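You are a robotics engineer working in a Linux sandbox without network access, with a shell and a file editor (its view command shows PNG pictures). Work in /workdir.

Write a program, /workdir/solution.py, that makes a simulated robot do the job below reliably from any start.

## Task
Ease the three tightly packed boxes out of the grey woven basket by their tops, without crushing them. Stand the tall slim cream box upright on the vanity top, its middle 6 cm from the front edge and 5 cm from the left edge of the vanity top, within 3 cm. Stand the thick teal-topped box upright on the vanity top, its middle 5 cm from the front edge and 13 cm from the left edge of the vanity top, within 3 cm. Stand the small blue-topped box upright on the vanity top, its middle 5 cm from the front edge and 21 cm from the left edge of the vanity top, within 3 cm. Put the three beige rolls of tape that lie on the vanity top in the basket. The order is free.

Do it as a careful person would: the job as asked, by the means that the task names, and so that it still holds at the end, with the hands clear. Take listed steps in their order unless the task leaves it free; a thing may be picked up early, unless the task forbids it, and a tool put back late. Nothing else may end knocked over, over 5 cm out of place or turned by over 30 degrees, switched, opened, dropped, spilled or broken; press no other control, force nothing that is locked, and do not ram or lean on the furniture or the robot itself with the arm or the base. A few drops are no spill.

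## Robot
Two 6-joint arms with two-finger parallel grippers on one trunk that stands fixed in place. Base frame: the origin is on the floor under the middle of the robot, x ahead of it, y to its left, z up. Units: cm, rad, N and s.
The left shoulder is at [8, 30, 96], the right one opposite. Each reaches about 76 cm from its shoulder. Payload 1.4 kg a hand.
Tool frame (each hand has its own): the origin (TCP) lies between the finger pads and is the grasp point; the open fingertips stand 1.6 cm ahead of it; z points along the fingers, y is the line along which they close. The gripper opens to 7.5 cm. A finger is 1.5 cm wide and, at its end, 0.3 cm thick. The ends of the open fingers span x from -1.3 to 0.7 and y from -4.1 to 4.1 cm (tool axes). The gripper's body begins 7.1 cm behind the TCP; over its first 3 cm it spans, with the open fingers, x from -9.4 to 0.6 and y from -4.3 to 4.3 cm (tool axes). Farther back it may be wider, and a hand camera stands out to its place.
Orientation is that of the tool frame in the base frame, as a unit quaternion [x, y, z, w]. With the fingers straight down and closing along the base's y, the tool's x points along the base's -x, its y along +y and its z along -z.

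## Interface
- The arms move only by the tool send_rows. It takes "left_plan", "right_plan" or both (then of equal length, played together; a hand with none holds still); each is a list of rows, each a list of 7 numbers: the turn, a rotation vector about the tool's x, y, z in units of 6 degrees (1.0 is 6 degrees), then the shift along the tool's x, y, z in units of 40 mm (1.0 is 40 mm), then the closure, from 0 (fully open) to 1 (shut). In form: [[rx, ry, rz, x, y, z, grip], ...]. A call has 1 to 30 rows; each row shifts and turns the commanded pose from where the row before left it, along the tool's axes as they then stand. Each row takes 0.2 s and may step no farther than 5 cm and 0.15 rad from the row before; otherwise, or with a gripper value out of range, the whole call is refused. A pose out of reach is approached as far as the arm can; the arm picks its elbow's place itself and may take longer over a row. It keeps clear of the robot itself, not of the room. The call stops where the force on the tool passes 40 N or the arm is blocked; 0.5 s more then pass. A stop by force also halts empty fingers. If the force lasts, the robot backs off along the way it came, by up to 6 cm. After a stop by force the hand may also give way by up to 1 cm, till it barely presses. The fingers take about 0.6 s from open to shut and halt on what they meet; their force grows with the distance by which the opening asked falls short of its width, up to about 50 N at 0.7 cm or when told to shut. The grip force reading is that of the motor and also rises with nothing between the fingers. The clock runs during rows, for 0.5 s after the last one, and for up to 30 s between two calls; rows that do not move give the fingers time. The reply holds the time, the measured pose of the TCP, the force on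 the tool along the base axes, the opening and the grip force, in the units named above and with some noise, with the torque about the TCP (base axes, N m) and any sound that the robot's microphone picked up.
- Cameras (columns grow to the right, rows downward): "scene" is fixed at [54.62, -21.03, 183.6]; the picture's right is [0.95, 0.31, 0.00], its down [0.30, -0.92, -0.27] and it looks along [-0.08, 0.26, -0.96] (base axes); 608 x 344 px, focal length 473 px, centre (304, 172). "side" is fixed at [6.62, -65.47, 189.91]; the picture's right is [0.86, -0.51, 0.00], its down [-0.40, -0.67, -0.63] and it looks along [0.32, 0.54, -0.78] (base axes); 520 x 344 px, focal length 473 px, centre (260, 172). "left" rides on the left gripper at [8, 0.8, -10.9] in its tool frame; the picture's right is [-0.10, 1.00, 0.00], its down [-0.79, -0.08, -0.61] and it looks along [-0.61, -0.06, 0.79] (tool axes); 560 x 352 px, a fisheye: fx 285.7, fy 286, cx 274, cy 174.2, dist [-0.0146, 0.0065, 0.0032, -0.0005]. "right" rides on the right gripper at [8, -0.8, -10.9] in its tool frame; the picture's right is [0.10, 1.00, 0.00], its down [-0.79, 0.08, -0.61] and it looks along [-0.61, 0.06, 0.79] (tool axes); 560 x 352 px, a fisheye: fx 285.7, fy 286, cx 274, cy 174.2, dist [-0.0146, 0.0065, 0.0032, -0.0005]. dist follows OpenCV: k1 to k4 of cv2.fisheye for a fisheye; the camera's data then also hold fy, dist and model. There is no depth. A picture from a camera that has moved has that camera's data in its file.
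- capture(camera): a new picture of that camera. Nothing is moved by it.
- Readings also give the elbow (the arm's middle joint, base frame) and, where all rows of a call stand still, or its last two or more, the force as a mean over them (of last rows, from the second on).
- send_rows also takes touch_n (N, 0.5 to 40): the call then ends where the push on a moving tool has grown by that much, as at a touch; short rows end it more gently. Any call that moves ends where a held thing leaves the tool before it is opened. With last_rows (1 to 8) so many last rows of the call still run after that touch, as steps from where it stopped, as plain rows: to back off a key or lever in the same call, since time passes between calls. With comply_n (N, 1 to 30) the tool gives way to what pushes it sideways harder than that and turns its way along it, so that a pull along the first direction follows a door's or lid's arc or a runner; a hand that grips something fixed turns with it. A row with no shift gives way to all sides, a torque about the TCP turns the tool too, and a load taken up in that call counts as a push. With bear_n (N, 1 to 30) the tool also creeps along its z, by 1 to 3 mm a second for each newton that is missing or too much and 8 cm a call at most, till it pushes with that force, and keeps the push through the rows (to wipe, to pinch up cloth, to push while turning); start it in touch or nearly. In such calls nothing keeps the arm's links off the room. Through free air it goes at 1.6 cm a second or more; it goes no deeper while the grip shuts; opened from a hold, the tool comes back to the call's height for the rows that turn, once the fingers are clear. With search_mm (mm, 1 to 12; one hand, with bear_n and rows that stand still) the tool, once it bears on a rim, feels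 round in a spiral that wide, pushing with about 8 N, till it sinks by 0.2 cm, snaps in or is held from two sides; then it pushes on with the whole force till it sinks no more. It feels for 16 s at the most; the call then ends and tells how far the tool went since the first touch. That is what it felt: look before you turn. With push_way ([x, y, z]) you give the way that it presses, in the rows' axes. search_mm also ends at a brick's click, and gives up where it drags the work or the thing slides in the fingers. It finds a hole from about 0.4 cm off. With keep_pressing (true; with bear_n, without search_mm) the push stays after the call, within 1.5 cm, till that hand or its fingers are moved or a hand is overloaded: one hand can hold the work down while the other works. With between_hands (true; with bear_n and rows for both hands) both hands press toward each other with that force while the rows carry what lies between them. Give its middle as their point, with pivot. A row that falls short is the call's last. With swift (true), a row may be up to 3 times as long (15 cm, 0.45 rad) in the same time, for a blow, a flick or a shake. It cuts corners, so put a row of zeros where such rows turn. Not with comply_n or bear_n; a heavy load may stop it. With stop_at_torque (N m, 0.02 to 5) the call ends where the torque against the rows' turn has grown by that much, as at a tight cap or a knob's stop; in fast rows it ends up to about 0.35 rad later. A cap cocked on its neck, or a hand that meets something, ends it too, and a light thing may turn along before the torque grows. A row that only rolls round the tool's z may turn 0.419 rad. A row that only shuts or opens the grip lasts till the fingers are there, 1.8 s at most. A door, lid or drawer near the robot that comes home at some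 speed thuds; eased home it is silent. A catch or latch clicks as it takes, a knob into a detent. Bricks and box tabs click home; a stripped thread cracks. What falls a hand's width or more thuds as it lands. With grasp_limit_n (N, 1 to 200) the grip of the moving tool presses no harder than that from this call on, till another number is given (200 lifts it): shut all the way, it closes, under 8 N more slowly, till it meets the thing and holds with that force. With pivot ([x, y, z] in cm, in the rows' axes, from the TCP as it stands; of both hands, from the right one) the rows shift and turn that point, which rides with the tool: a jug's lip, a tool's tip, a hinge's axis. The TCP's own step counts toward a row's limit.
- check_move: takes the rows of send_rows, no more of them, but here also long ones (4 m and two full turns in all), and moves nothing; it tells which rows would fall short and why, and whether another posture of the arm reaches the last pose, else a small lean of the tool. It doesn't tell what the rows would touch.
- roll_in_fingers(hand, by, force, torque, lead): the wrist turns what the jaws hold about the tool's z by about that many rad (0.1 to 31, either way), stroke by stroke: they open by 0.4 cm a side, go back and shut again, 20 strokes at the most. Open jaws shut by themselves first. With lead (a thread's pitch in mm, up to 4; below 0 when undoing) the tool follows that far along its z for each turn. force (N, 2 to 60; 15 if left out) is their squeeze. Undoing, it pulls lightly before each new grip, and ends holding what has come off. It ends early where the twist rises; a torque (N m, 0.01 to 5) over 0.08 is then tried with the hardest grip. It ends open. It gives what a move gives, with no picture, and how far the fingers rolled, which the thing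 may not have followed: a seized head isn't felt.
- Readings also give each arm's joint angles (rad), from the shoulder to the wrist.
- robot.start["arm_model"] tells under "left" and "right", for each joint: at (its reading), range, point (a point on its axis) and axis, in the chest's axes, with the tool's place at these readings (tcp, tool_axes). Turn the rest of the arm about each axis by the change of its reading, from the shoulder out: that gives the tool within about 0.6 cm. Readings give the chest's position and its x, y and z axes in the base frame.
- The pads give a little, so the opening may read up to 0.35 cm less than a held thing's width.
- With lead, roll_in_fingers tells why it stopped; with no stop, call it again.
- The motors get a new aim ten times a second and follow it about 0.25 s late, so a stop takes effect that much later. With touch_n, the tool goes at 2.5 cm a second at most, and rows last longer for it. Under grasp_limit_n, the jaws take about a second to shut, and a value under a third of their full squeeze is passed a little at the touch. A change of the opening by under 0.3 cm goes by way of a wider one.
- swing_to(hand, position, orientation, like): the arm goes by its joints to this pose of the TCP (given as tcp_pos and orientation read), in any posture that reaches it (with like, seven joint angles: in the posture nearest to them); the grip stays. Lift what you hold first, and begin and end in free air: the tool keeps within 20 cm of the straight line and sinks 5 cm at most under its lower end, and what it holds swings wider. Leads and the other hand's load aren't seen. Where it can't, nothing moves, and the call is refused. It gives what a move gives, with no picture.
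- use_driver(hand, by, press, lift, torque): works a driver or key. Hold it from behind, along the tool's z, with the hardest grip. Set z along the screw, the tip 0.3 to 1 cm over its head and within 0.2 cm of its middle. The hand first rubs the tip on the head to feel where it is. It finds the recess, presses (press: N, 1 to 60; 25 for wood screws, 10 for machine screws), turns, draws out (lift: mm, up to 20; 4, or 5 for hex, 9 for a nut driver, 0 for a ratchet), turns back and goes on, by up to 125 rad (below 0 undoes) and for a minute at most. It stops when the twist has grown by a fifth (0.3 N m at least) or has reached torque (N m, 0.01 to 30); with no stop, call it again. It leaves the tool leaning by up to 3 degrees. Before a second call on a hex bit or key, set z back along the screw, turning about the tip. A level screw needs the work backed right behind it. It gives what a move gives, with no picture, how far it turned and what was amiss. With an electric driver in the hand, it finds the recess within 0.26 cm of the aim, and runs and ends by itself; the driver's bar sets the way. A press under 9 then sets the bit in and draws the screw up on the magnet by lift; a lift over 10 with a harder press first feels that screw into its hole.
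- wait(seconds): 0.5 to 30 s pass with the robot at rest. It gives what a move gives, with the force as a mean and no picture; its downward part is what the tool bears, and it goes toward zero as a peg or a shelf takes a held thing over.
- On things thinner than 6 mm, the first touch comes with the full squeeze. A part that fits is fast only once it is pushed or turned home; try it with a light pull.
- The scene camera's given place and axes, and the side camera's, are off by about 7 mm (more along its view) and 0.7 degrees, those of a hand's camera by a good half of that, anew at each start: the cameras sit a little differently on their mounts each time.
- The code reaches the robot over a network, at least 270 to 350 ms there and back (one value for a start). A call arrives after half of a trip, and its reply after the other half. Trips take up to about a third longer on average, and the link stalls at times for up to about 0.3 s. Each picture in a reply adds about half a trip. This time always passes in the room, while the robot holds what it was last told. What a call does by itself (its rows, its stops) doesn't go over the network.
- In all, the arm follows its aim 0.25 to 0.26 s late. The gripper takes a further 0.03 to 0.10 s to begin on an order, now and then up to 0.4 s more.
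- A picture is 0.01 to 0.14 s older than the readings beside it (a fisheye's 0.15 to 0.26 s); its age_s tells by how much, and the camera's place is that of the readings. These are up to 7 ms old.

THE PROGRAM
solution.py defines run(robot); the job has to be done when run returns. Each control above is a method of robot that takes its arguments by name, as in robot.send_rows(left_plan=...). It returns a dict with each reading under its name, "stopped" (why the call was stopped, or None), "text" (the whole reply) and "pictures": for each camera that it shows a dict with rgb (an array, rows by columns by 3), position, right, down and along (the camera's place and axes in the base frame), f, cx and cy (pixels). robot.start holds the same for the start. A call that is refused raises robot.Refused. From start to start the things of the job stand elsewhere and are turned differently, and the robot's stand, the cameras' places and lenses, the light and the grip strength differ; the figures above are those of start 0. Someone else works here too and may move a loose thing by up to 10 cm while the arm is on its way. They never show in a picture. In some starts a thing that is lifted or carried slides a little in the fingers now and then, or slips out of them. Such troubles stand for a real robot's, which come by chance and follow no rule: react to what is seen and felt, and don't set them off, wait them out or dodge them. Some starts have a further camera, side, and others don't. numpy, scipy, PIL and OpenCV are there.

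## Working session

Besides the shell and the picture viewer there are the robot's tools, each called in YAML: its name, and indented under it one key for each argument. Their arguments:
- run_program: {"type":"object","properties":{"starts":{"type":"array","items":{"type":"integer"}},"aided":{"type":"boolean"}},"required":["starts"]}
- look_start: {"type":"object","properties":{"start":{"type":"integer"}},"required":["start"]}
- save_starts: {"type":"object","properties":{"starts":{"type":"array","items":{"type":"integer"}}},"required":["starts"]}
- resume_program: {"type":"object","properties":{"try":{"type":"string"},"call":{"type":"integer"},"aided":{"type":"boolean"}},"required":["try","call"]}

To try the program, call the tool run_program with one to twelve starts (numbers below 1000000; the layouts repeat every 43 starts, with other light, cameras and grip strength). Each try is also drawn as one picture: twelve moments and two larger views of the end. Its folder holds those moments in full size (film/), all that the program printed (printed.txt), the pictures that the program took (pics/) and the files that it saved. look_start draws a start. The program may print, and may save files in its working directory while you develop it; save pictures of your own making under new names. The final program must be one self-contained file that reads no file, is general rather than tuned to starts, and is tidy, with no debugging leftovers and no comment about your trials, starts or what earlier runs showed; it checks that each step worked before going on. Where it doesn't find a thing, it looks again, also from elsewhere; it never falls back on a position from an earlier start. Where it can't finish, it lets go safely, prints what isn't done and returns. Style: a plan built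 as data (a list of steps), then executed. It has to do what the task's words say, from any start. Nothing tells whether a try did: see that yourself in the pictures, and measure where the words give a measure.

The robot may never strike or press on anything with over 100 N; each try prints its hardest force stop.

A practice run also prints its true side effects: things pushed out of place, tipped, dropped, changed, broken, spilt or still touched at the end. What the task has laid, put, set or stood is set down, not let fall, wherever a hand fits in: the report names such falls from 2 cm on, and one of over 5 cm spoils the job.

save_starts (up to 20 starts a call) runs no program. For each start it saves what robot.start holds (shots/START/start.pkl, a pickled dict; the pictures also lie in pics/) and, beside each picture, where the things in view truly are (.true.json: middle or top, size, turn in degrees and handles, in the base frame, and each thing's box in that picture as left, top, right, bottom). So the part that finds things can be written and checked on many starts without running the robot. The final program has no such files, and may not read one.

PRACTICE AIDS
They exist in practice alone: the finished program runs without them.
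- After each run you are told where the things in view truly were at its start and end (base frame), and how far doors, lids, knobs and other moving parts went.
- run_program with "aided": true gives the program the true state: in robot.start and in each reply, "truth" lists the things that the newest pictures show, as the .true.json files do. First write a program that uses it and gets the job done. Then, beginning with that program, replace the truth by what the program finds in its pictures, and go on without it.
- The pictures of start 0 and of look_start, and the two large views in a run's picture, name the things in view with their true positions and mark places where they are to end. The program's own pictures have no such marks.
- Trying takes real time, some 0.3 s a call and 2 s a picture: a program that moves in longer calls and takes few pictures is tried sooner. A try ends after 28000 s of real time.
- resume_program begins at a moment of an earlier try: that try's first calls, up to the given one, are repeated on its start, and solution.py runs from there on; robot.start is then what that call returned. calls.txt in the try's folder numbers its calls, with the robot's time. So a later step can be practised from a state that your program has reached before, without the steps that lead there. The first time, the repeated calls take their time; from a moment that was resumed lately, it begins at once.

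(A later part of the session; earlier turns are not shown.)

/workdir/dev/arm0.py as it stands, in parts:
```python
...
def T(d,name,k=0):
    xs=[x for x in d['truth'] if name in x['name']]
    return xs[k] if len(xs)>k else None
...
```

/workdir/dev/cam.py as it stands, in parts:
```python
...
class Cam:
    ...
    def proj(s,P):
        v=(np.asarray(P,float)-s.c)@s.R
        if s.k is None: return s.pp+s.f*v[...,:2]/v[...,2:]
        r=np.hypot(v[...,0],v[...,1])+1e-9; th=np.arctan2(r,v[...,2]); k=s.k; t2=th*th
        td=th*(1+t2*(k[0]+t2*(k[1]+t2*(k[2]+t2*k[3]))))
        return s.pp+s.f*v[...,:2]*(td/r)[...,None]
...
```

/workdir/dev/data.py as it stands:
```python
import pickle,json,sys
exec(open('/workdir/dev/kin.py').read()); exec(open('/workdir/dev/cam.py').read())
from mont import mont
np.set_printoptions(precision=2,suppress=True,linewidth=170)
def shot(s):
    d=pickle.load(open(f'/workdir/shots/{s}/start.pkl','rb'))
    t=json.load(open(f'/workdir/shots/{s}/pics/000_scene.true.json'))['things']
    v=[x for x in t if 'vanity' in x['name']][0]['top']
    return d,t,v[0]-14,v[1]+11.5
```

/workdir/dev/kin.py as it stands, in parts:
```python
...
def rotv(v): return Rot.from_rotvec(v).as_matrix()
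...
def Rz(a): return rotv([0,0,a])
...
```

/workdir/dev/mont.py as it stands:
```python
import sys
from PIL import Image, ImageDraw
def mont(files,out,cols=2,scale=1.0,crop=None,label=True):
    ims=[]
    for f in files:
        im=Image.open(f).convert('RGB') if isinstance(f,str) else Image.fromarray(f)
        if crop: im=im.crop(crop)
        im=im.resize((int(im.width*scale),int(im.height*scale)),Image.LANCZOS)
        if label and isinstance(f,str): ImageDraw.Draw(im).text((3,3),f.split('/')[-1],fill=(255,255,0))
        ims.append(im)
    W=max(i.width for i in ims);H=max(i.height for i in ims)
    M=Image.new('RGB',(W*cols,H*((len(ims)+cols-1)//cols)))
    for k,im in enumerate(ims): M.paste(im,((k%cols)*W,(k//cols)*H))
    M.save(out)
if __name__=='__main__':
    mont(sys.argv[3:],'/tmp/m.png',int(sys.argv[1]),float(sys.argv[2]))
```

```bash
cd /workdir; cat dev/ex6.py; cat shots/2/pics/*scene*.true.json | head -c 5000; ls shots/2 shots/2/pics
```

```text
def run(robot):
    np.set_printoptions(suppress=True)
    A=Arm(robot,'left',LOG); S=robot.start
    v=T(S,'vanity')['top']; F=v[0]-14; L=v[1]+11.5
    LOG.append(dict(tag='start',start=S))
    A.move([min(A.p[0],30),A.p[1]-4,100],toolR(0,10))
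    poses=[([F-18,L-17,100],0,30),([F-8,L-17,97],-20,35),([F+2,L-16,101],0,None),([F+6,L-18,104],0,None),([F+3,L-8,96],0,55),([F+0,L-22,93],0,55),([F-2,L-28,91],-15,None),([F-3,L-35,91],-25,None),([F-8,L-20,104],15,50)]
    for k,(p,az,t) in enumerate(poses):
        p=np.array(p,float); tm=mint('left',p,az,dmax=50); t=max(t or 0,tm+2,30)
        if k==4: A.move([F-2,L-12,104])
        A.move(p,toolR(az,t),still=1); shot(robot,A,f'p{k}')
    shot(robot,A,'end',['scene'])
    savelog()
{"time_s": 0.0, "things": [{"name": "scent refill box", "centre": [67.2, 6.2, 94.5], "size": [8.8, 3.0, 18.2], "yaw": 0.0, "tilt": 0, "foot_top_z": [85.4, 103.6], "box": [340, 91, 398, 141]}, {"name": "vanity top left end", "top": [66.0, 13.5, 85.0], "size": [19.0, 22.0], "yaw": -90.0}, {"name": "cotton buds box", "centre": [67.2, 10.6, 92.8], "size": [9.0, 5.4, 14.8], "yaw": 0.0, "tilt": 0, "foot_top_z": [85.4, 100.2], "box": [331, 69, 388, 123]}, {"name": "gauze box", "centre": [67.2, 3.3, 90.3], "size": [6.2, 2.4, 9.8], "yaw": 0.0, "tilt": 0, "foot_top_z": [85.4, 95.2], "box": [349, 121, 387, 148]}, {"name": "plaster tape roll", "centre": [60.5, -2.5, 85.8], "size": [5.2, 5.2, 1.6], "yaw": -90.0, "tilt": 0, "foot_top_z": [85.0, 86.6], "box": [331, 164, 356, 189]}, {"name": "woven basket", "centre": [67.2, 7.5, 89.4], "size": [12.8, 10.8, 8.8], "yaw": -90.0, "tilt": 0, "foot_top_z": [85.0, 93.8], "box": [325, 90, 398, 158]}, {"name": "plaster tape roll", "centre": [54.7, -3.5, 85.8], "size": [5.2, 5.2, 1.6], "yaw": -90.0, "tilt": 0, "foot_top_z": [85.0, 86.6], "box": [307, 177, 332, 202]}, {"name": "plaster tape roll", "centre": [54.6, -13.3, 85.8], "size": [5.2, 5.2, 1.6], "yaw": -3.0, "tilt": 0, "foot_top_z": [85.0, 86.6], "box": [321, 221, 347, 246]}, {"name": "hand brush", "centre": [45.2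, 53.2, 74.8], "size": [11.4, 2.2, 40.8], "yaw": -90.0, "tilt": 1, "foot_top_z": [54.4, 95.3], "box": [208, 0, 228, 38]}, {"name": "dustpan", "centre": [48.2, 53.2, 73.6], "size": [22.4, 4.1, 43.3], "yaw": -90.0, "tilt": 2, "foot_top_z": [51.9, 95.3], "box": [215, 0, 249, 62]}, {"name": "candle glass", "centre": [59.8, 40.8, 111.7], "size": [8.0, 7.8, 7.8], "yaw": -90.0, "tilt": 0, "foot_top_z": [107.8, 115.6]}, {"name": "hand cream sachet", "centre": [65.0, -60.0, 85.2], "size": [5.0, 7.6, 0.4], "yaw": -90.0, "tilt": 0, "foot_top_z": [85.0, 85.4]}, {"name": "first aid tin", "centre": [56.2, 51.8, 111.1], "size": [10.6, 12.2, 6.6], "yaw": -90.0, "tilt": 0, "foot_top_z": [107.8, 114.4]}, {"name": "room spray bottle", "centre": [60.4, 28.3, 117.9], "size": [4.8, 5.4, 20.2], "yaw": -160.0, "tilt": 0, "foot_top_z": [107.8, 128.0], "box": [286, 0, 311, 8]}, {"name": "squeezed toothpaste tube", "centre": [56.9, -69.0, 85.9], "size": [4.5, 3.0, 14.2], "yaw": -90.0, "tilt": 83, "foot_top_z": [83.5, 88.2]}, {"name": "first aid tin lid", "centre": [56.2, 51.8, 115.5], "handles": [[50.1, 51.8, 115.4]], "moves": "turns", "axis": [0.0, 1.0, 0.0], "pivot": [62.4, 51.8, 114.4], "now": -0.0, "shut_open": [0.0, 100.0]}]}shots/2:
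pics
start.pkl

shots/2/pics:
000_left.json
000_left.png
000_left.true.json
000_right.json
000_right.png
000_right.true.json
000_scene.json
000_scene.png
000_scene.true.json
000_side.json
000_side.png
000_side.true.json
```

```bash
cd /workdir/dev; cat > /tmp/v1.py <<'E'
import sys; sys.path.insert(0,'/workdir/dev')
from data import *
L=pickle.load(open('/workdir/runs/010_start12/log.pkl','rb'))
ims=[np.ascontiguousarray(np.asarray(e['pic']['rgb'])[::-1,::-1]) for e in L[1:10]]
mont(ims,'/tmp/m.png',3,1.0)
print(L[1]['pic'].keys()); print({k:v for k,v in L[1]['pic'].items() if k!='rgb'})
E
python /tmp/v1.py
```

```text
dict_keys(['position', 'right', 'down', 'along', 'f', 'cx', 'cy', 'fy', 'dist', 'model', 'age_s', 'rgb'])
{'position': array([ 26.47,   4.2 , 105.81]), 'right': array([0.09, 0.99, 0.04]), 'down': array([ 0.38, -0.07,  0.92]), 'along': array([ 0.92, -0.07, -0.38]), 'f': 285.7, 'cx': 274.0, 'cy': 174.2, 'fy': 286.0, 'dist': array([-0.01,  0.01,  0.  , -0.  ]), 'model': 'fisheye', 'age_s': 0.235}
```

View /tmp/m.png

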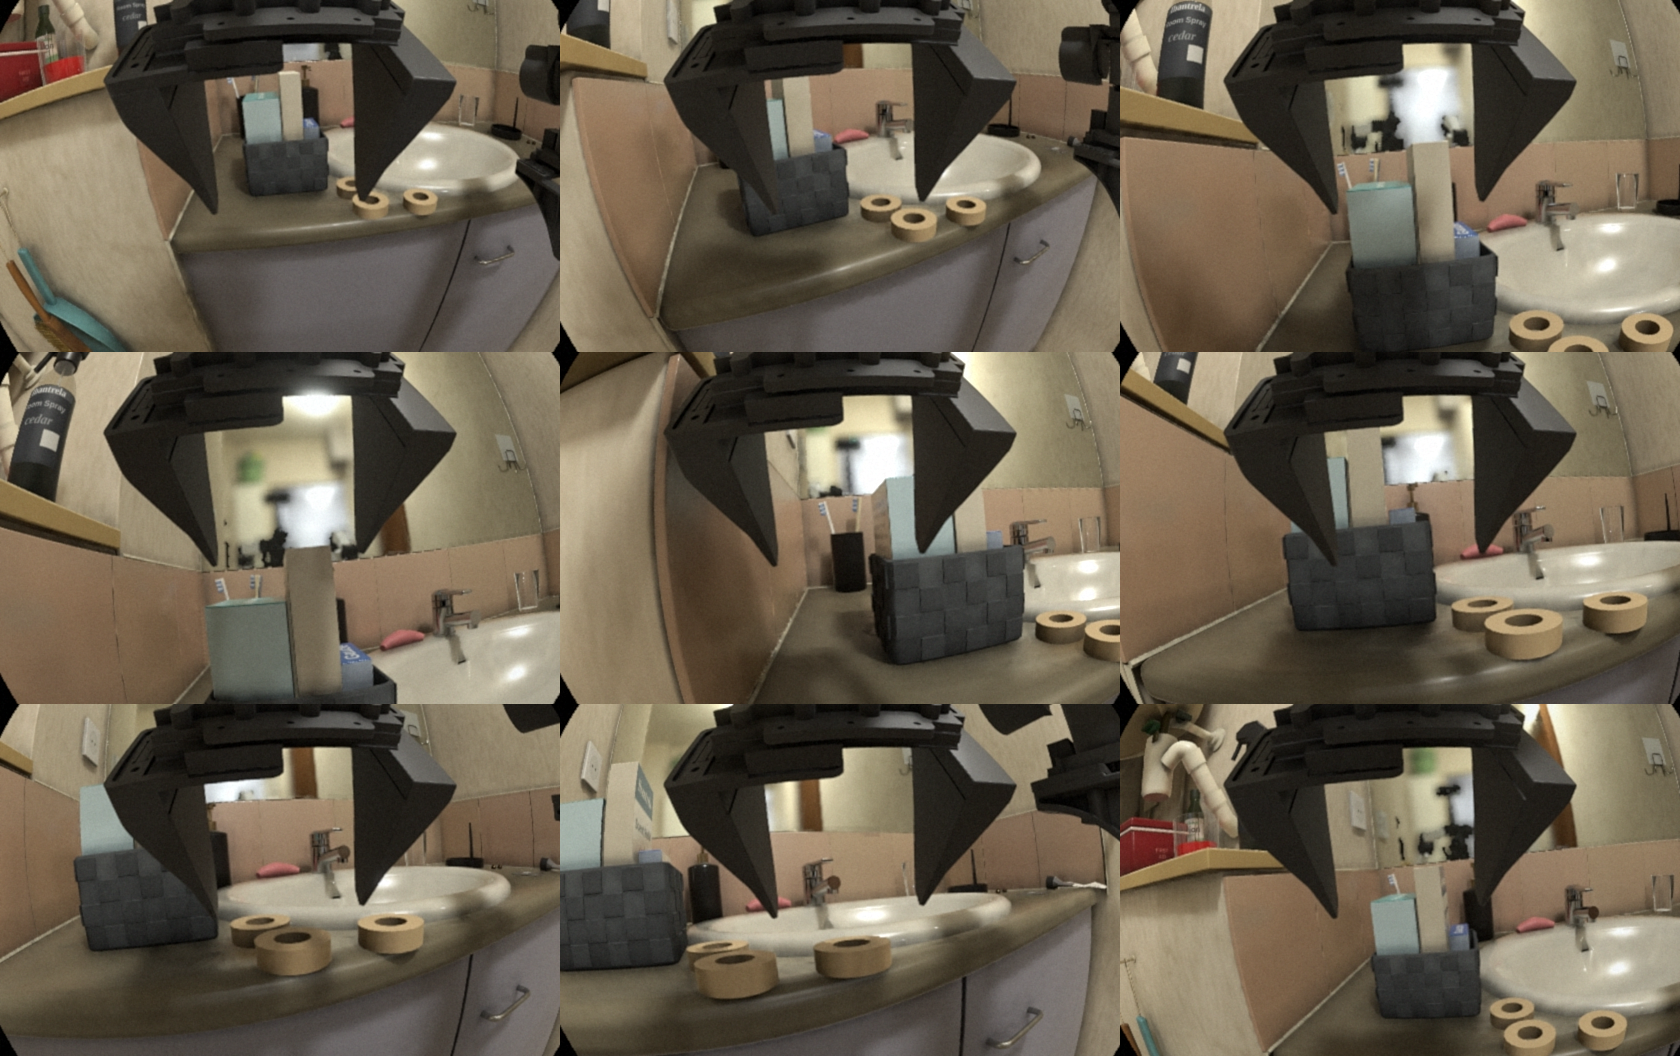

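```bash
cd /workdir/dev; cat > ov.py <<'E'
from data import *
def box_edges(c,size,yaw=0):
    R=Rz(np.radians(yaw)); h=np.array(size)/2
    cs=np.array([[x,y,z] for x in(-1,1) for y in(-1,1) for z in(-1,1)])
    E=[(i,j) for i in range(8) for j in range(i) if np.abs(cs[i]-cs[j]).sum()==2]
    P=cs*h@R.T+c
    return [np.linspace(P[i],P[j],12) for i,j in E]
def ring(c,r,z): 
    a=np.linspace(0,2*np.pi,30); return np.c_[c[0]+r*np.cos(a),c[1]+r*np.sin(a),z+0*a]
def model(truth,F,L):
    out=[]
    for x in truth:
        n=x['name']
        if n.endswith('box') or 'basket' in n: out+=box_edges(np.array(x['centre']),x['size'],x['yaw'])
        if 'roll' in n: out+=[ring(x['centre'],2.6,x['centre'][2]+.8),ring(x['centre'],1.25,x['centre'][2]+.8),ring(x['centre'],2.6,x['centre'][2]-.8)]
    out+=[np.linspace([F,L,85],[F,L-80,85],40),np.linspace([F,L,85],[F+50,L,85],40)]
    return out
def draw(cam,lines,sc=2,col=(0,255,0),im=None,flip=True):
    if im is None: im=cv2.resize(cam.rgb,None,fx=sc,fy=sc,interpolation=cv2.INTER_CUBIC)
    for l in lines:
        ok=((l-cam.c)@cam.R[:,2])>0.5
        uv=(cam.proj(l[ok])+.5)*sc-.5
        if len(uv)>1: cv2.polylines(im,[np.round(uv*16).astype(np.int32)],False,col,1,cv2.LINE_AA,4)
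    return np.ascontiguousarray(im[::-1,::-1]) if flip else im
def load(run):
    Lg=pickle.load(open(f'/workdir/runs/{run}/log.pkl','rb')); S=Lg[0]['start']
    v=[x for x in S['truth'] if 'vanity' in x['name']][0]['top']
    return Lg,S,v[0]-14,v[1]+11.5
E
cat > /tmp/v2.py <<'E'
import sys; sys.path.insert(0,'/workdir/dev')
from ov import *
ims=[]
for s in (4,12,24,8,1,30):
    Lg,S,F,L=load(f'010_start{s}')
    for k in (1,3):
        e=Lg[k]; ims.append(draw(Cam(e['pic']),model(S['truth'],F,L),sc=1))
mont(ims,'/tmp/m.png',3,1.0)
E
python /tmp/v2.py
```

```text
(no output)
```

View /tmp/m.png

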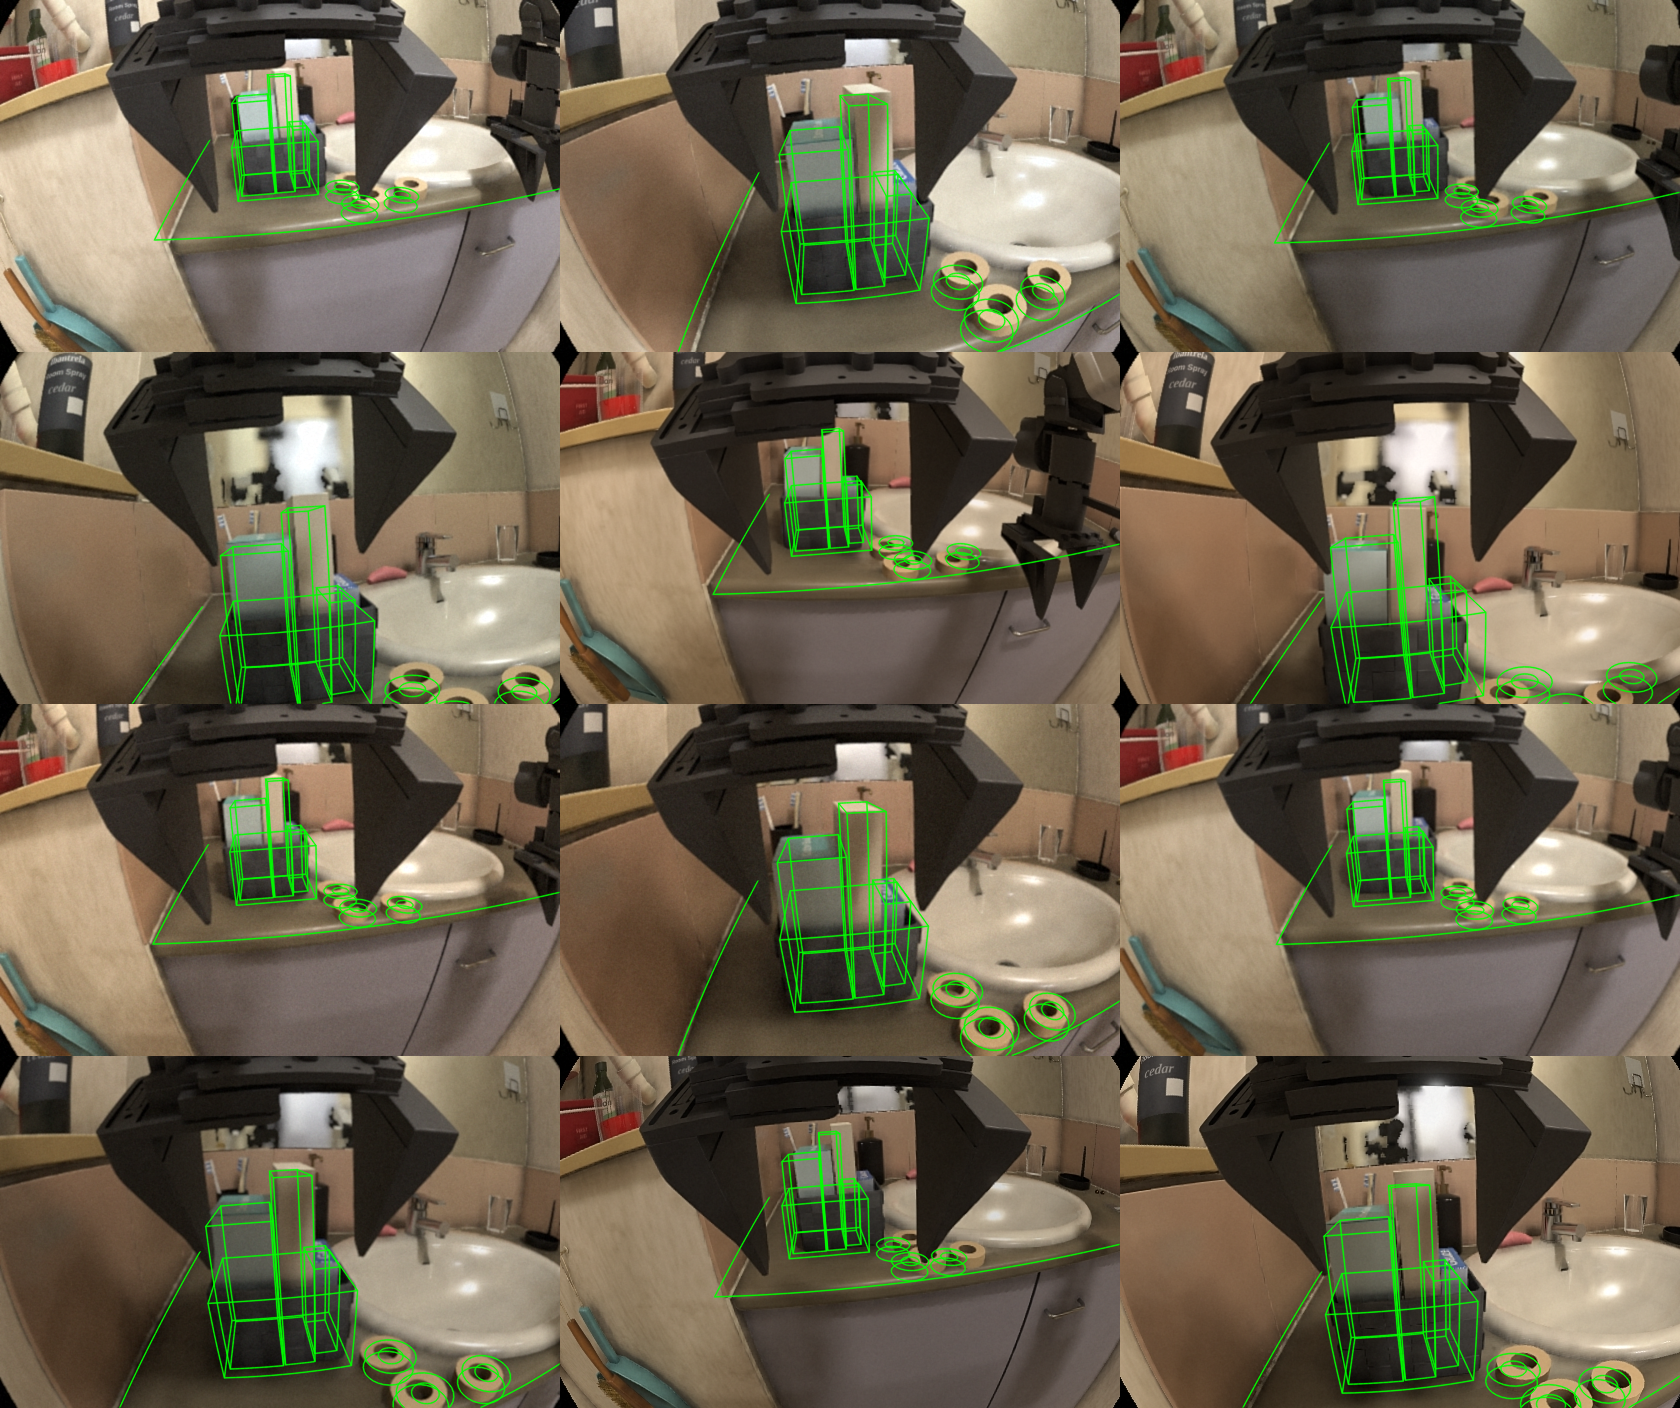

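```bash
cd /workdir/dev; cat > /tmp/v3.py <<'E'
import sys; sys.path.insert(0,'/workdir/dev')
from data import *
np.set_printoptions(precision=3,suppress=True,linewidth=170)
for s in list(range(0,12))+[24,30]:
    d,t,F,L=shot(s)
    p=np.array(d['left_tcp_pos']); R=Rot.from_quat(d['left_orientation']).as_matrix()
    c=Cam(d['pictures']['left'])
    print(s,R.T@(c.c-p),(R.T@c.R)[:,2],(R.T@c.R)[:,0],c.f,c.pp,c.k,c.rgb.shape)
ims=[np.ascontiguousarray(shot(s)[0]['pictures']['left']['rgb'][::-1,::-1]) for s in (0,1,2,3,5,8)]
mont(ims,'/tmp/m.png',3,1.0)
E
python /tmp/v3.py
```

```text
0 [  8.09    0.739 -10.908] [-0.609 -0.059  0.791] [-0.099  0.995 -0.002] [285.7 286. ] [274.  174.2] [-0.015  0.006  0.003 -0.001] (352, 560, 3)
1 [  7.994   0.743 -10.919] [-0.61 -0.06  0.79] [-0.097  0.995  0.001] [285.7 286. ] [274.  174.2] [-0.015  0.006  0.003 -0.001] (352, 560, 3)
2 [  8.026   0.883 -10.87 ] [-0.61  -0.061  0.79 ] [-0.099  0.995  0.   ] [285.7 286. ] [274.  174.2] [-0.015  0.006  0.003 -0.001] (352, 560, 3)
3 [  7.958   0.764 -10.933] [-0.609 -0.061  0.791] [-0.097  0.995  0.002] [285.7 286. ] [274.  174.2] [-0.015  0.006  0.003 -0.001] (352, 560, 3)
4 [  8.003   0.735 -10.919] [-0.609 -0.059  0.791] [-0.098  0.995 -0.001] [285.7 286. ] [274.  174.2] [-0.015  0.006  0.003 -0.001] (352, 560, 3)
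5 [  8.052   0.683 -10.917] [-0.608 -0.06   0.792] [-0.097  0.995  0.001] [285.7 286. ] [274.  174.2] [-0.015  0.006  0.003 -0.001] (352, 560, 3)
6 [  8.063   0.842 -10.906] [-0.608 -0.06   0.792] [-0.098  0.995 -0.   ] [285.7 286. ] [274.  174.2] [-0.015  0.006  0.003 -0.001] (352, 560, 3)
7 [  7.909   0.812 -10.919] [-0.607 -0.06   0.792] [-0.098  0.995  0.001] [285.7 286. ] [274.  174.2] [-0.015  0.006  0.003 -0.001] (352, 560, 3)
8 [  7.941   0.778 -10.897] [-0.609 -0.061  0.791] [-0.1    0.995 -0.   ] [285.7 286. ] [274.  174.2] [-0.015  0.006  0.003 -0.001] (352, 560, 3)
9 [  7.931   0.752 -10.923] [-0.609 -0.059  0.791] [-0.097  0.995 -0.001] [285.7 286. ] [274.  174.2] [-0.015  0.006  0.003 -0.001] (352, 560, 3)
10 [  7.989   0.863 -10.914] [-0.61  -0.059  0.79 ] [-0.098  0.995 -0.001] [285.7 286. ] [274.  174.2] [-0.015  0.006  0.003 -0.001] (352, 560, 3)
11 [  8.078   0.765 -10.886] [-0.61 -0.06  0.79] [-0.097  0.995  0.001] [285.7 286. ] [274.  174.2] [-0.015  0.006  0.003 -0.001] (352, 560, 3)
24 [  7.91    0.791 -10.937] [-0.61  -0.06   0.791] [-0.098  0.995 -0.001] [285.7 286. ] [274.  174.2] [-0.015  0.006  0.003 -0.001] (352, 560, 3)
30 [  8.048   0.746 -10.91 ] [-0.609 -0.06   0.791] [-0.099  0.995 -0.001] [285.7 286. ] [274.  174.2] [-0.015  0.006  0.003 -0.001] (352, 560, 3)
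```

View /tmp/m.png

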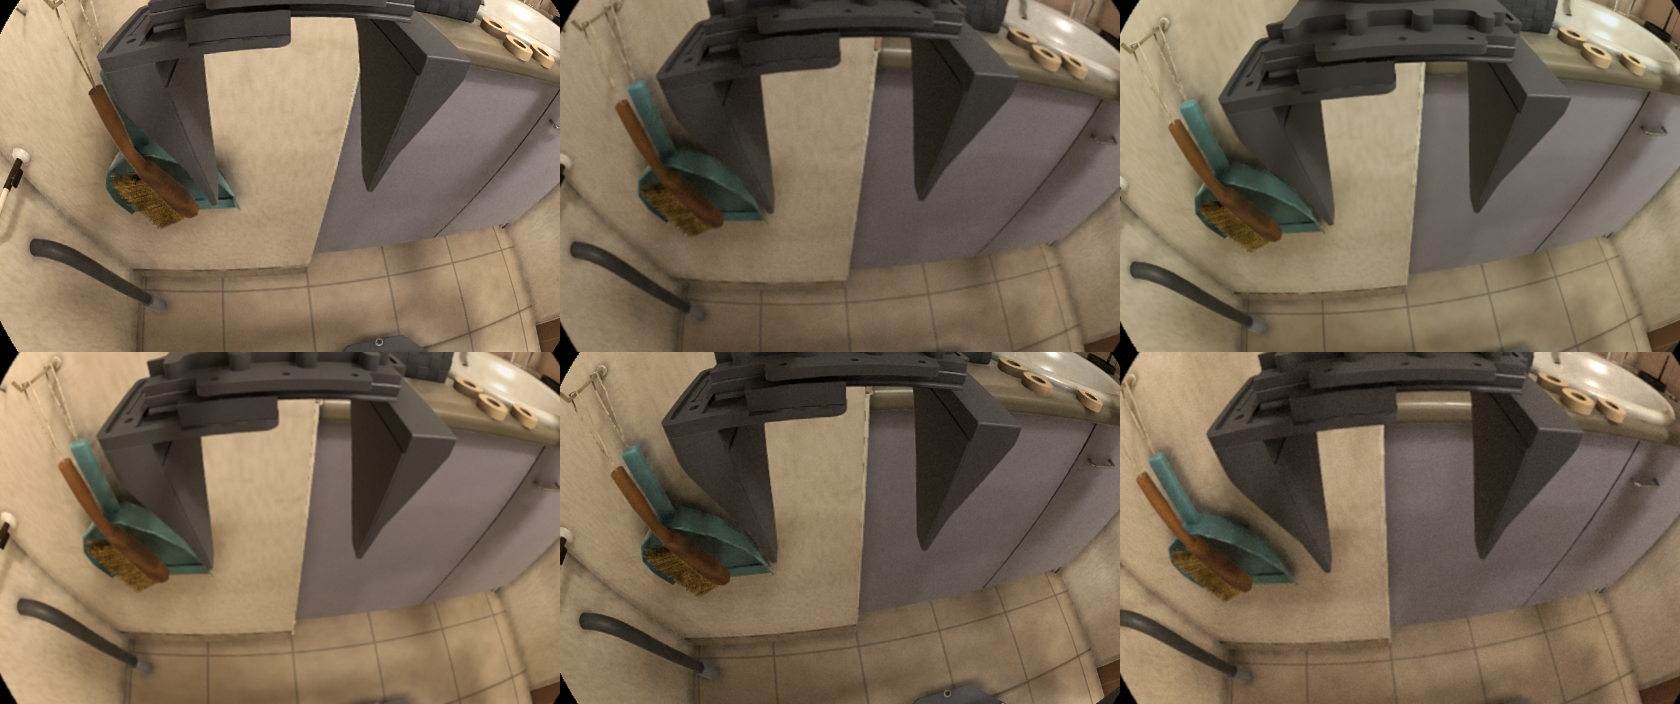

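```bash
cd /workdir/dev; cat > /tmp/v4.py <<'E'
import sys; sys.path.insert(0,'/workdir/dev')
from ov import *
Lg,S,F,L=load('010_start12')
im=np.ascontiguousarray(np.asarray(Lg[4]['pic']['rgb'])[::-1,::-1])
im=(255*(im/255.)**0.6).astype(np.uint8)
x0,x1,y0,y1=90,470,0,230; sc=4
c=cv2.resize(im[y0:y1,x0:x1],None,fx=sc,fy=sc,interpolation=cv2.INTER_CUBIC)
for x in range(100,x1,20):
    X=int((x-x0+.5)*sc); cv2.line(c,(X,0),(X,c.shape[0]),(0,255,255),1) if x%100==0 else [cv2.circle(c,(X,int((y-y0+.5)*sc)),1,(255,0,0),-1) for y in range(0,y1,20)]
    cv2.putText(c,str(x),(X-12,c.shape[0]-5),0,0.4,(0,0,255))
for y in range(0,y1,20): cv2.putText(c,str(y),(0,int((y-y0+.5)*sc)+4),0,0.4,(0,0,255))
mont([c],'/tmp/m.png',1)
E
python /tmp/v4.py
```

```text
(no output)
```

View /tmp/m.png

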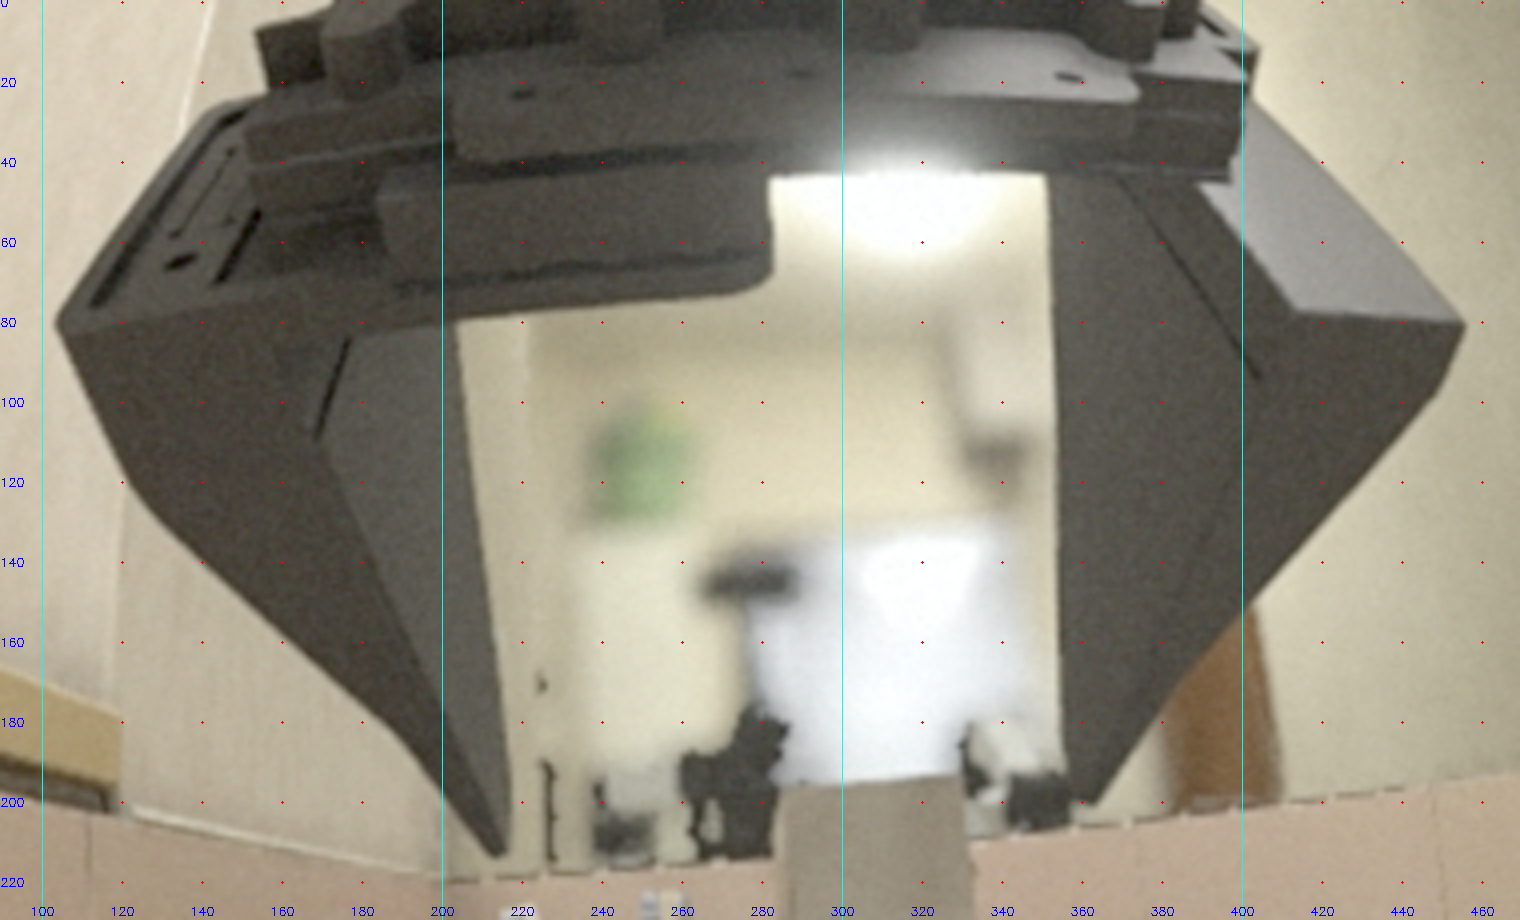

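```bash
cd /workdir/dev; cat > edge.py <<'E'
class Edges:
    """Colour gradients of one picture."""
    def __init__(s,rgb,blur=0.9):
        im=np.sqrt(rgb.astype(np.float32)/255+0.02)
        im=cv2.GaussianBlur(im,(0,0),blur)
        g=im.mean(2,keepdims=True)
        im=np.concatenate([g,1.5*(im[...,:1]-im[...,1:2]),1.5*(im[...,1:2]-im[...,2:3])],2)
        s.gx=cv2.Sobel(im,cv2.CV_32F,1,0,scale=1/8); s.gy=cv2.Sobel(im,cv2.CV_32F,0,1,scale=1/8)
        xx,yy,xy=(s.gx**2).sum(2),(s.gy**2).sum(2),(s.gx*s.gy).sum(2)
        s.noise=max(float(np.sqrt(np.percentile(xx+yy,35))),0.0012)
        den=xx+yy+(4*s.noise)**2
        s.ori=np.dstack([(xx-yy)/den,2*xy/den])
        s.h,s.w=rgb.shape[:2]
    def fitness(s,uv,n,blur=0):
        o=cv2.GaussianBlur(s.ori,(0,0),blur) if blur else s.ori
        v=sample(o,uv)
        return v[...,0]*(n[...,0]**2-n[...,1]**2)+v[...,1]*2*n[...,0]*n[...,1]
    def nearest(s,uv,n,reach):
        """Offset along n to the best edge near each point, and its weight."""
        k=np.arange(-reach-1,reach+1.01,0.5); t=np.c_[-n[:,1],n[:,0]]
        P=uv[:,None,None]+k[None,:,None,None]*n[:,None,None]+np.array([-1.5,0,1.5])[None,None,:,None]*t[:,None,None]
        gx,gy=sample(s.gx,P).mean(2),sample(s.gy,P).mean(2)
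        gn=np.linalg.norm(gx*n[:,None,:1]+gy*n[:,None,1:],axis=2); gt=np.linalg.norm(gx*t[:,None,:1]+gy*t[:,None,1:],axis=2)
        a,b,c=gn[:,:-2],gn[:,1:-1],gn[:,2:]
        good=np.clip(b-1.5*gt[:,1:-1]-s.noise,0,None); good=good/(good+5*s.noise)
        good=good*((b>a)&(b>=c))
        j=np.argmax(good*np.exp(-(k[1:-1]/reach)**2),1); i=np.arange(len(j))
        a,b,c=a[i,j],b[i,j],c[i,j]
        return k[1:-1][j]+np.clip(0.25*(a-c)/np.minimum(a-2*b+c,-1e-9),-.25,.25),good[i,j]
def sample(img,uv):
    sh=uv.shape[:-1]; m=np.nan_to_num(uv.reshape(-1,2),nan=-99).astype(np.float32); n=len(m)
    m=np.concatenate([m,np.zeros((-n%512,2),np.float32)]).reshape(-1,512,2)
    v=cv2.remap(img,m,None,cv2.INTER_LINEAR,borderMode=cv2.BORDER_CONSTANT)
    return v.reshape(-1,*img.shape[2:])[:n].reshape(*sh,*img.shape[2:])
def normals(proj,P,T):
    uv=proj(P); d=proj(P+0.02*T)-uv; d/=np.linalg.norm(d,axis=-1,keepdims=True)+1e-12
    return uv,np.stack([d[...,1],-d[...,0]],-1)
def refine(E,pixels,x,sigma,reaches=(6,4,3,2,2),x0=None,px=1.5):
    """Gauss-Newton on edge offsets. pixels(x)->(uv,n)."""
    x=np.array(x,float); sigma=np.array(sigma,float); x0=np.zeros_like(x) if x0 is None else x0
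    for reach in reaches:
        uv,n=pixels(x); off,w=E.nearest(uv,n,reach)
        J=np.stack([((pixels(x+1e-2*sigma[i]*np.eye(len(x))[i])[0]-uv)*n).sum(1)*100 for i in range(len(x))],1)
        z=(x-x0)/sigma; dz=np.zeros(len(x))
        for _ in range(5):
            r=off-J@dz; W=w/(1+(r/(0.3*reach))**2)/px**2
            H=J.T@(J*W[:,None])+np.eye(len(x)); dz=np.linalg.solve(H,J.T@(W*off)-z)
        x=x+dz*sigma
    r=off-J@dz
    return x,w*(np.abs(r)<1.0),np.linalg.inv(H)*np.outer(sigma,sigma),r
E
cat > fing.py <<'E'
from ov import *
exec(open('edge.py').read())
MP=np.array([8,0.8,-10.91]); al=np.array([-0.6092,-0.0600,0.7908]); rt=np.array([-0.0982,0.9952,0]); 
u,_,vt=np.linalg.svd(np.array([rt,np.cross(al,rt),al]).T); MR=u@vt
def tcam(pic,x=np.zeros(6)):
    c=Cam(pic); c.c=MP+x[:3]; c.R=rotv(x[3:])@MR; return c
Lg,S,F,L=load('010_start12')
c=tcam(Lg[4]['pic'])
def bp(pts,v,ax): return c.hit(np.array([559,351])-np.array(pts,float),v,ax)
lines=[bp([(203.5,84),(208,130),(213,175),(216.5,197),(216.5,210)],3.75,1),
 bp([(211.5,212.5),(188,183),(123,124),(104.5,82)],0.7,0),
 bp([(351.5,50),(354,110),(354.3,160),(355.5,185),(358,199)],-3.75,1),
 bp([(364,199.5),(386,167),(449,98),(455,83)],0.7,0),
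 bp([(208,79.3),(272,72.6)],0.2,0)]
for l in lines: print(l)
def samp(lines,n=None):
    P=[];T=[];I=[]
    for k,l in enumerate(lines):
        for j,(a,b) in enumerate(zip(l[:-1],l[1:])):
            m=max(2,int(np.linalg.norm(b-a)/0.2)); s=(np.arange(m)+.5)/m
            P.append(a+s[:,None]*(b-a)); T.append(np.tile((b-a)/np.linalg.norm(b-a),(m,1))); I+=[(k,j,v) for v in s]
    return np.concatenate(P),np.concatenate(T),np.array(I)
def fit(pic,lines):
    P,T,I=samp(lines); E=Edges(pic['rgb'])
    c0=tcam(pic); uv,n=normals(c0.proj,P,T)
    g=np.stack(np.meshgrid(np.arange(-1.2,1.21,.1),np.arange(-1.2,1.21,.1),np.arange(-1.2,1.21,.2)),-1).reshape(-1,3)
    sc=E.fitness(c0.proj(P[::2][None]-g[:,None]),n[::2],1.0).mean(1); x=np.r_[g[sc.argmax()],0,0,0]
    x,w,C,r=refine(E,lambda x:normals(tcam(pic,x).proj,P,T),x,[.4,.4,.4,.007,.007,.007],(4,3,2,2),px=1)
    return x,w,r,sc.max()
if __name__=='__main__':
  X=[]
  for s in range(60):
    d,t,F,L=shot(s); x,w,r,sc=fit(d['pictures']['left'],lines); X.append(x)
    if s<14: print(s,x[:3],np.degrees(x[3:]),round(w.mean(),2),round(sc,2),np.median(np.abs(r)).round(2))
  X=np.array(X); print(X.mean(0)[:3],np.degrees(X.mean(0)[3:]),X.std(0)[:3],np.degrees(X.std(0)[3:]))
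  for s in (4,8,1):
    Lg,S,F,L=load(f'010_start{s}')
    for e in Lg[1:10:2]:
        x,w,r,sc=fit(e['pic'],lines); print(s,x[:3],np.degrees(x[3:]),round(w.mean(),2),round(sc,2),np.median(np.abs(r)).round(2))
E
python fing.py
```

```text
[[-4.41  3.75 -3.04]
 [-3.1   3.75 -1.01]
 [-1.63  3.75  0.94]
 [-0.97  3.75  2.09]
 [-0.21  3.75  2.23]]
[[ 0.7   3.72  0.97]
 [ 0.7   4.23 -1.53]
 [ 0.7   5.75 -5.16]
 [ 0.7   5.72 -6.96]]
[[-4.5  -3.75 -4.54]
 [-2.72 -3.75 -2.04]
 [-1.23 -3.75  0.1 ]
 [-0.27 -3.75  1.01]
 [ 0.47 -3.75  1.23]]
[[ 0.7  -3.96  0.96]
 [ 0.7  -4.43 -1.57]
 [ 0.7  -6.1  -5.47]
 [ 0.7  -6.08 -6.17]]
[[ 0.2   2.48 -6.13]
 [ 0.2   0.44 -6.16]]
0 [-0.02  0.17  0.67] [-0.25 -0.03 -0.07] 0.55 0.67 0.32
1 [-0.11 -0.17  0.27] [ 0.03 -0.16 -0.32] 0.53 0.71 0.43
2 [-0.29 -0.33 -0.54] [-0.13 -0.33 -0.21] 0.63 0.76 0.34
3 [-0.21 -0.21 -0.04] [ 0.23 -0.1  -0.46] 0.67 0.76 0.34
4 [ 0.2   0.03 -0.1 ] [-0.2  -0.36 -0.12] 0.57 0.68 0.39
5 [0.03 0.04 0.08] [-0.08 -0.   -0.16] 0.5 0.63 0.39
6 [ 0.07 -0.04  0.26] [ 0.05 -0.18 -0.32] 0.6 0.76 0.48
7 [-0.09 -0.07 -0.02] [ 0.23 -0.24 -0.35] 0.59 0.67 0.34
8 [-0.52 -0.28  0.4 ] [-0.12 -0.28 -0.19] 0.6 0.72 0.38
9 [-0.13 -0.46 -0.16] [ 0.18 -0.37 -0.24] 0.59 0.69 0.33
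10 [ 0.03  0.07 -0.12] [ 0.09 -0.35 -0.37] 0.59 0.77 0.47
11 [-0.96 -0.04  0.59] [ 0.1  -0.38 -0.23] 0.48 0.6 0.39
12 [ 0.04 -0.06 -0.01] [-0.07 -0.26 -0.23] 0.56 0.72 0.43
13 [ 0.46 -0.2  -0.64] [ 0.1  -0.2  -0.33] 0.49 0.58 0.48
[-0.14 -0.15  0.05] [ 0.01 -0.28 -0.29] [0.34 0.23 0.33] [0.17 0.15 0.11]
4 [0.19 0.05 0.17] [ 0.2  -0.65 -0.24] 0.66 0.75 0.44
4 [0.19 0.03 0.15] [ 0.18 -0.61 -0.31] 0.62 0.72 0.47
4 [ 0.22  0.07 -0.04] [-0.04 -0.51 -0.09] 0.68 0.77 0.29
4 [ 0.18 -0.   -0.12] [-0.36 -0.2  -0.18] 0.53 0.62 0.41
4 [0.18 0.03 0.16] [ 0.17 -0.58 -0.32] 0.56 0.7 0.53
8 [-0.52 -0.26  0.4 ] [-0.07 -0.26 -0.12] 0.64 0.75 0.26
8 [-0.53 -0.26  0.4 ] [-0.08 -0.22 -0.13] 0.6 0.71 0.28
8 [-0.52 -0.28  0.4 ] [-0.15 -0.25 -0.16] 0.66 0.78 0.31
8 [-0.53 -0.26  0.4 ] [-0.08 -0.25 -0.11] 0.48 0.61 0.31
8 [-0.52 -0.28  0.4 ] [-0.15 -0.22 -0.21] 0.64 0.78 0.27
1 [-0.11 -0.15  0.26] [ 0.02 -0.05 -0.28] 0.69 0.83 0.25
1 [-0.09 -0.13  0.13] [-0.07  0.05 -0.16] 0.59 0.76 0.28
1 [-0.09 -0.15  0.27] [ 0.03 -0.13 -0.27] 0.67 0.82 0.32
1 [-0.12 -0.14  0.27] [ 0.07 -0.07 -0.2 ] 0.51 0.65 0.35
1 [-0.11 -0.16  0.27] [-0.03 -0.04 -0.26] 0.65 0.8 0.29
```

```bash
cd /workdir/dev; cat > fing2.py <<'E'
from fing import *
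from scipy.optimize import least_squares
from scipy.sparse import lil_matrix
pics=[shot(s)[0]['pictures']['left'] for s in range(60)]
lines=[l.copy() for l in lines]
V0=np.concatenate(lines); cut=np.cumsum([len(l) for l in lines])[:-1]; base=np.r_[0,cut]
sg=np.ones_like(V0)*0.6; sg[:5,1]=0.02; sg[9:14,1]=0.02
for it in range(3):
    P,T,I=samp(lines); a=(base[I[:,0].astype(int)]+I[:,1]).astype(int); s=I[:,2:]
    obs=[];X=[]
    for pic in pics:
        x,w,r,sc=fit(pic,lines); uv,n=normals(tcam(pic,x).proj,P,T); off,w=Edges(pic['rgb']).nearest(uv,n,2.5)
        obs.append((uv+off[:,None]*n,n,w)); X.append(x)
    sx=np.array([.33,.33,.33,.005,.005,.005]); c=tcam(pics[0])
    def res(z):
        V=z[:V0.size].reshape(-1,3); X=z[V0.size:].reshape(-1,6); Q=V[a]*(1-s)+V[a+1]*s; out=[((V-V0)/sg).ravel()*3,(X/sx).ravel()]
        for x,(uv,n,w) in zip(X,obs):
            c.c=MP+x[:3]; c.R=rotv(x[3:])@MR; r=((c.proj(Q)-uv)*n).sum(1)/0.6; out.append(np.sqrt(w)*r/(1+r*r)**.25)
        return np.concatenate(out)
    z=np.r_[np.concatenate(lines).ravel(),np.ravel(X)]
    Sp=lil_matrix((len(res(z)),len(z)),dtype=int); Sp[np.arange(len(z)),np.arange(len(z))]=1
    for k in range(60):
        r0=len(z)+k*len(P); Sp[r0:r0+len(P),:V0.size]=1; Sp[r0:r0+len(P),V0.size+6*k:V0.size+6*k+6]=1
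    o=least_squares(res,z,jac_sparsity=Sp,x_scale=np.r_[np.ones(V0.size)*.3,np.tile(sx,60)],max_nfev=25); z=o.x
    lines=np.split(z[:V0.size].reshape(-1,3),cut); X=z[V0.size:].reshape(-1,6)
    print(o.cost,X.mean(0)[:3],np.degrees(X.mean(0)[3:]),X.std(0)[:3],np.degrees(X.std(0)[3:]))
for l in lines: print(l.round(2).tolist())
pickle.dump(lines,open('fing.pkl','wb'))
for s in (4,8,1):
    Lg,S,F,L=load(f'010_start{s}')
    for e in Lg[1:10:2]:
        x,w,r,sc=fit(e['pic'],lines); print(s,x[:3],np.degrees(x[3:]),round(w.mean(),2),round(sc,2),np.median(np.abs(r)).round(2))
E
time python fing2.py | tail -24
```

```text
 [ 0.2   0.44 -6.16]]
490.4394037078344 [-0.06 -0.02  0.01] [ 0.01 -0.01 -0.  ] [0.35 0.24 0.36] [0.2  0.19 0.13]
516.787122694888 [-0.06 -0.01  0.02] [ 0.01 -0.   -0.  ] [0.35 0.24 0.37] [0.2  0.19 0.14]
508.4065845191552 [-0.05 -0.01  0.03] [ 0.01 -0.   -0.  ] [0.35 0.24 0.37] [0.2  0.19 0.14]
[[-4.07, 3.75, -3.23], [-2.8, 3.75, -1.04], [-1.73, 3.75, 0.7], [-0.74, 3.75, 1.8], [-0.18, 3.75, 1.86]]
[[0.73, 3.91, 1.01], [0.74, 4.35, -1.41], [0.65, 5.94, -5.0], [0.53, 6.05, -6.95]]
[[-4.65, -3.75, -4.44], [-2.93, -3.75, -1.9], [-1.58, -3.75, 0.07], [-0.41, -3.75, 1.36], [0.47, -3.75, 1.39]]
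[[0.74, -4.0, 0.97], [0.81, -4.37, -1.47], [0.89, -5.99, -5.58], [0.82, -6.05, -6.19]]
[[0.66, 2.48, -6.4], [0.67, 0.44, -6.4]]
4 [0.3  0.19 0.1 ] [ 0.1  -0.45  0.05] 0.76 0.79 0.11
4 [0.31 0.17 0.09] [ 0.07 -0.45 -0.  ] 0.72 0.75 0.11
4 [0.31 0.17 0.1 ] [ 0.05 -0.46  0.01] 0.76 0.81 0.1
4 [0.31 0.16 0.09] [ 0.02 -0.45 -0.02] 0.61 0.65 0.17
4 [0.31 0.16 0.1 ] [ 0.09 -0.46 -0.07] 0.68 0.74 0.14
8 [-0.43 -0.14  0.33] [-0.23  0.08  0.17] 0.69 0.69 0.13
8 [-0.44 -0.13  0.34] [-0.22  0.1   0.22] 0.64 0.66 0.16
8 [-0.44 -0.14  0.34] [-0.2   0.11  0.18] 0.72 0.74 0.19
8 [-0.44 -0.16  0.33] [-0.26  0.11  0.08] 0.54 0.56 0.29
8 [-0.44 -0.15  0.33] [-0.19  0.12  0.1 ] 0.7 0.73 0.17
1 [-0.02 -0.01  0.19] [-0.02  0.31  0.07] 0.74 0.83 0.15
1 [-0.02 -0.01  0.2 ] [-0.02  0.28  0.06] 0.67 0.76 0.12
1 [-0.02 -0.01  0.19] [-0.03  0.3   0.07] 0.73 0.83 0.18
1 [-0.02 -0.04  0.19] [-0.13  0.29 -0.04] 0.59 0.67 0.25
1 [-0.02 -0.02  0.19] [ 0.02  0.3  -0.02] 0.71 0.8 0.15
real	0m30.619s
user	0m28.989s
sys	0m1.566s
```

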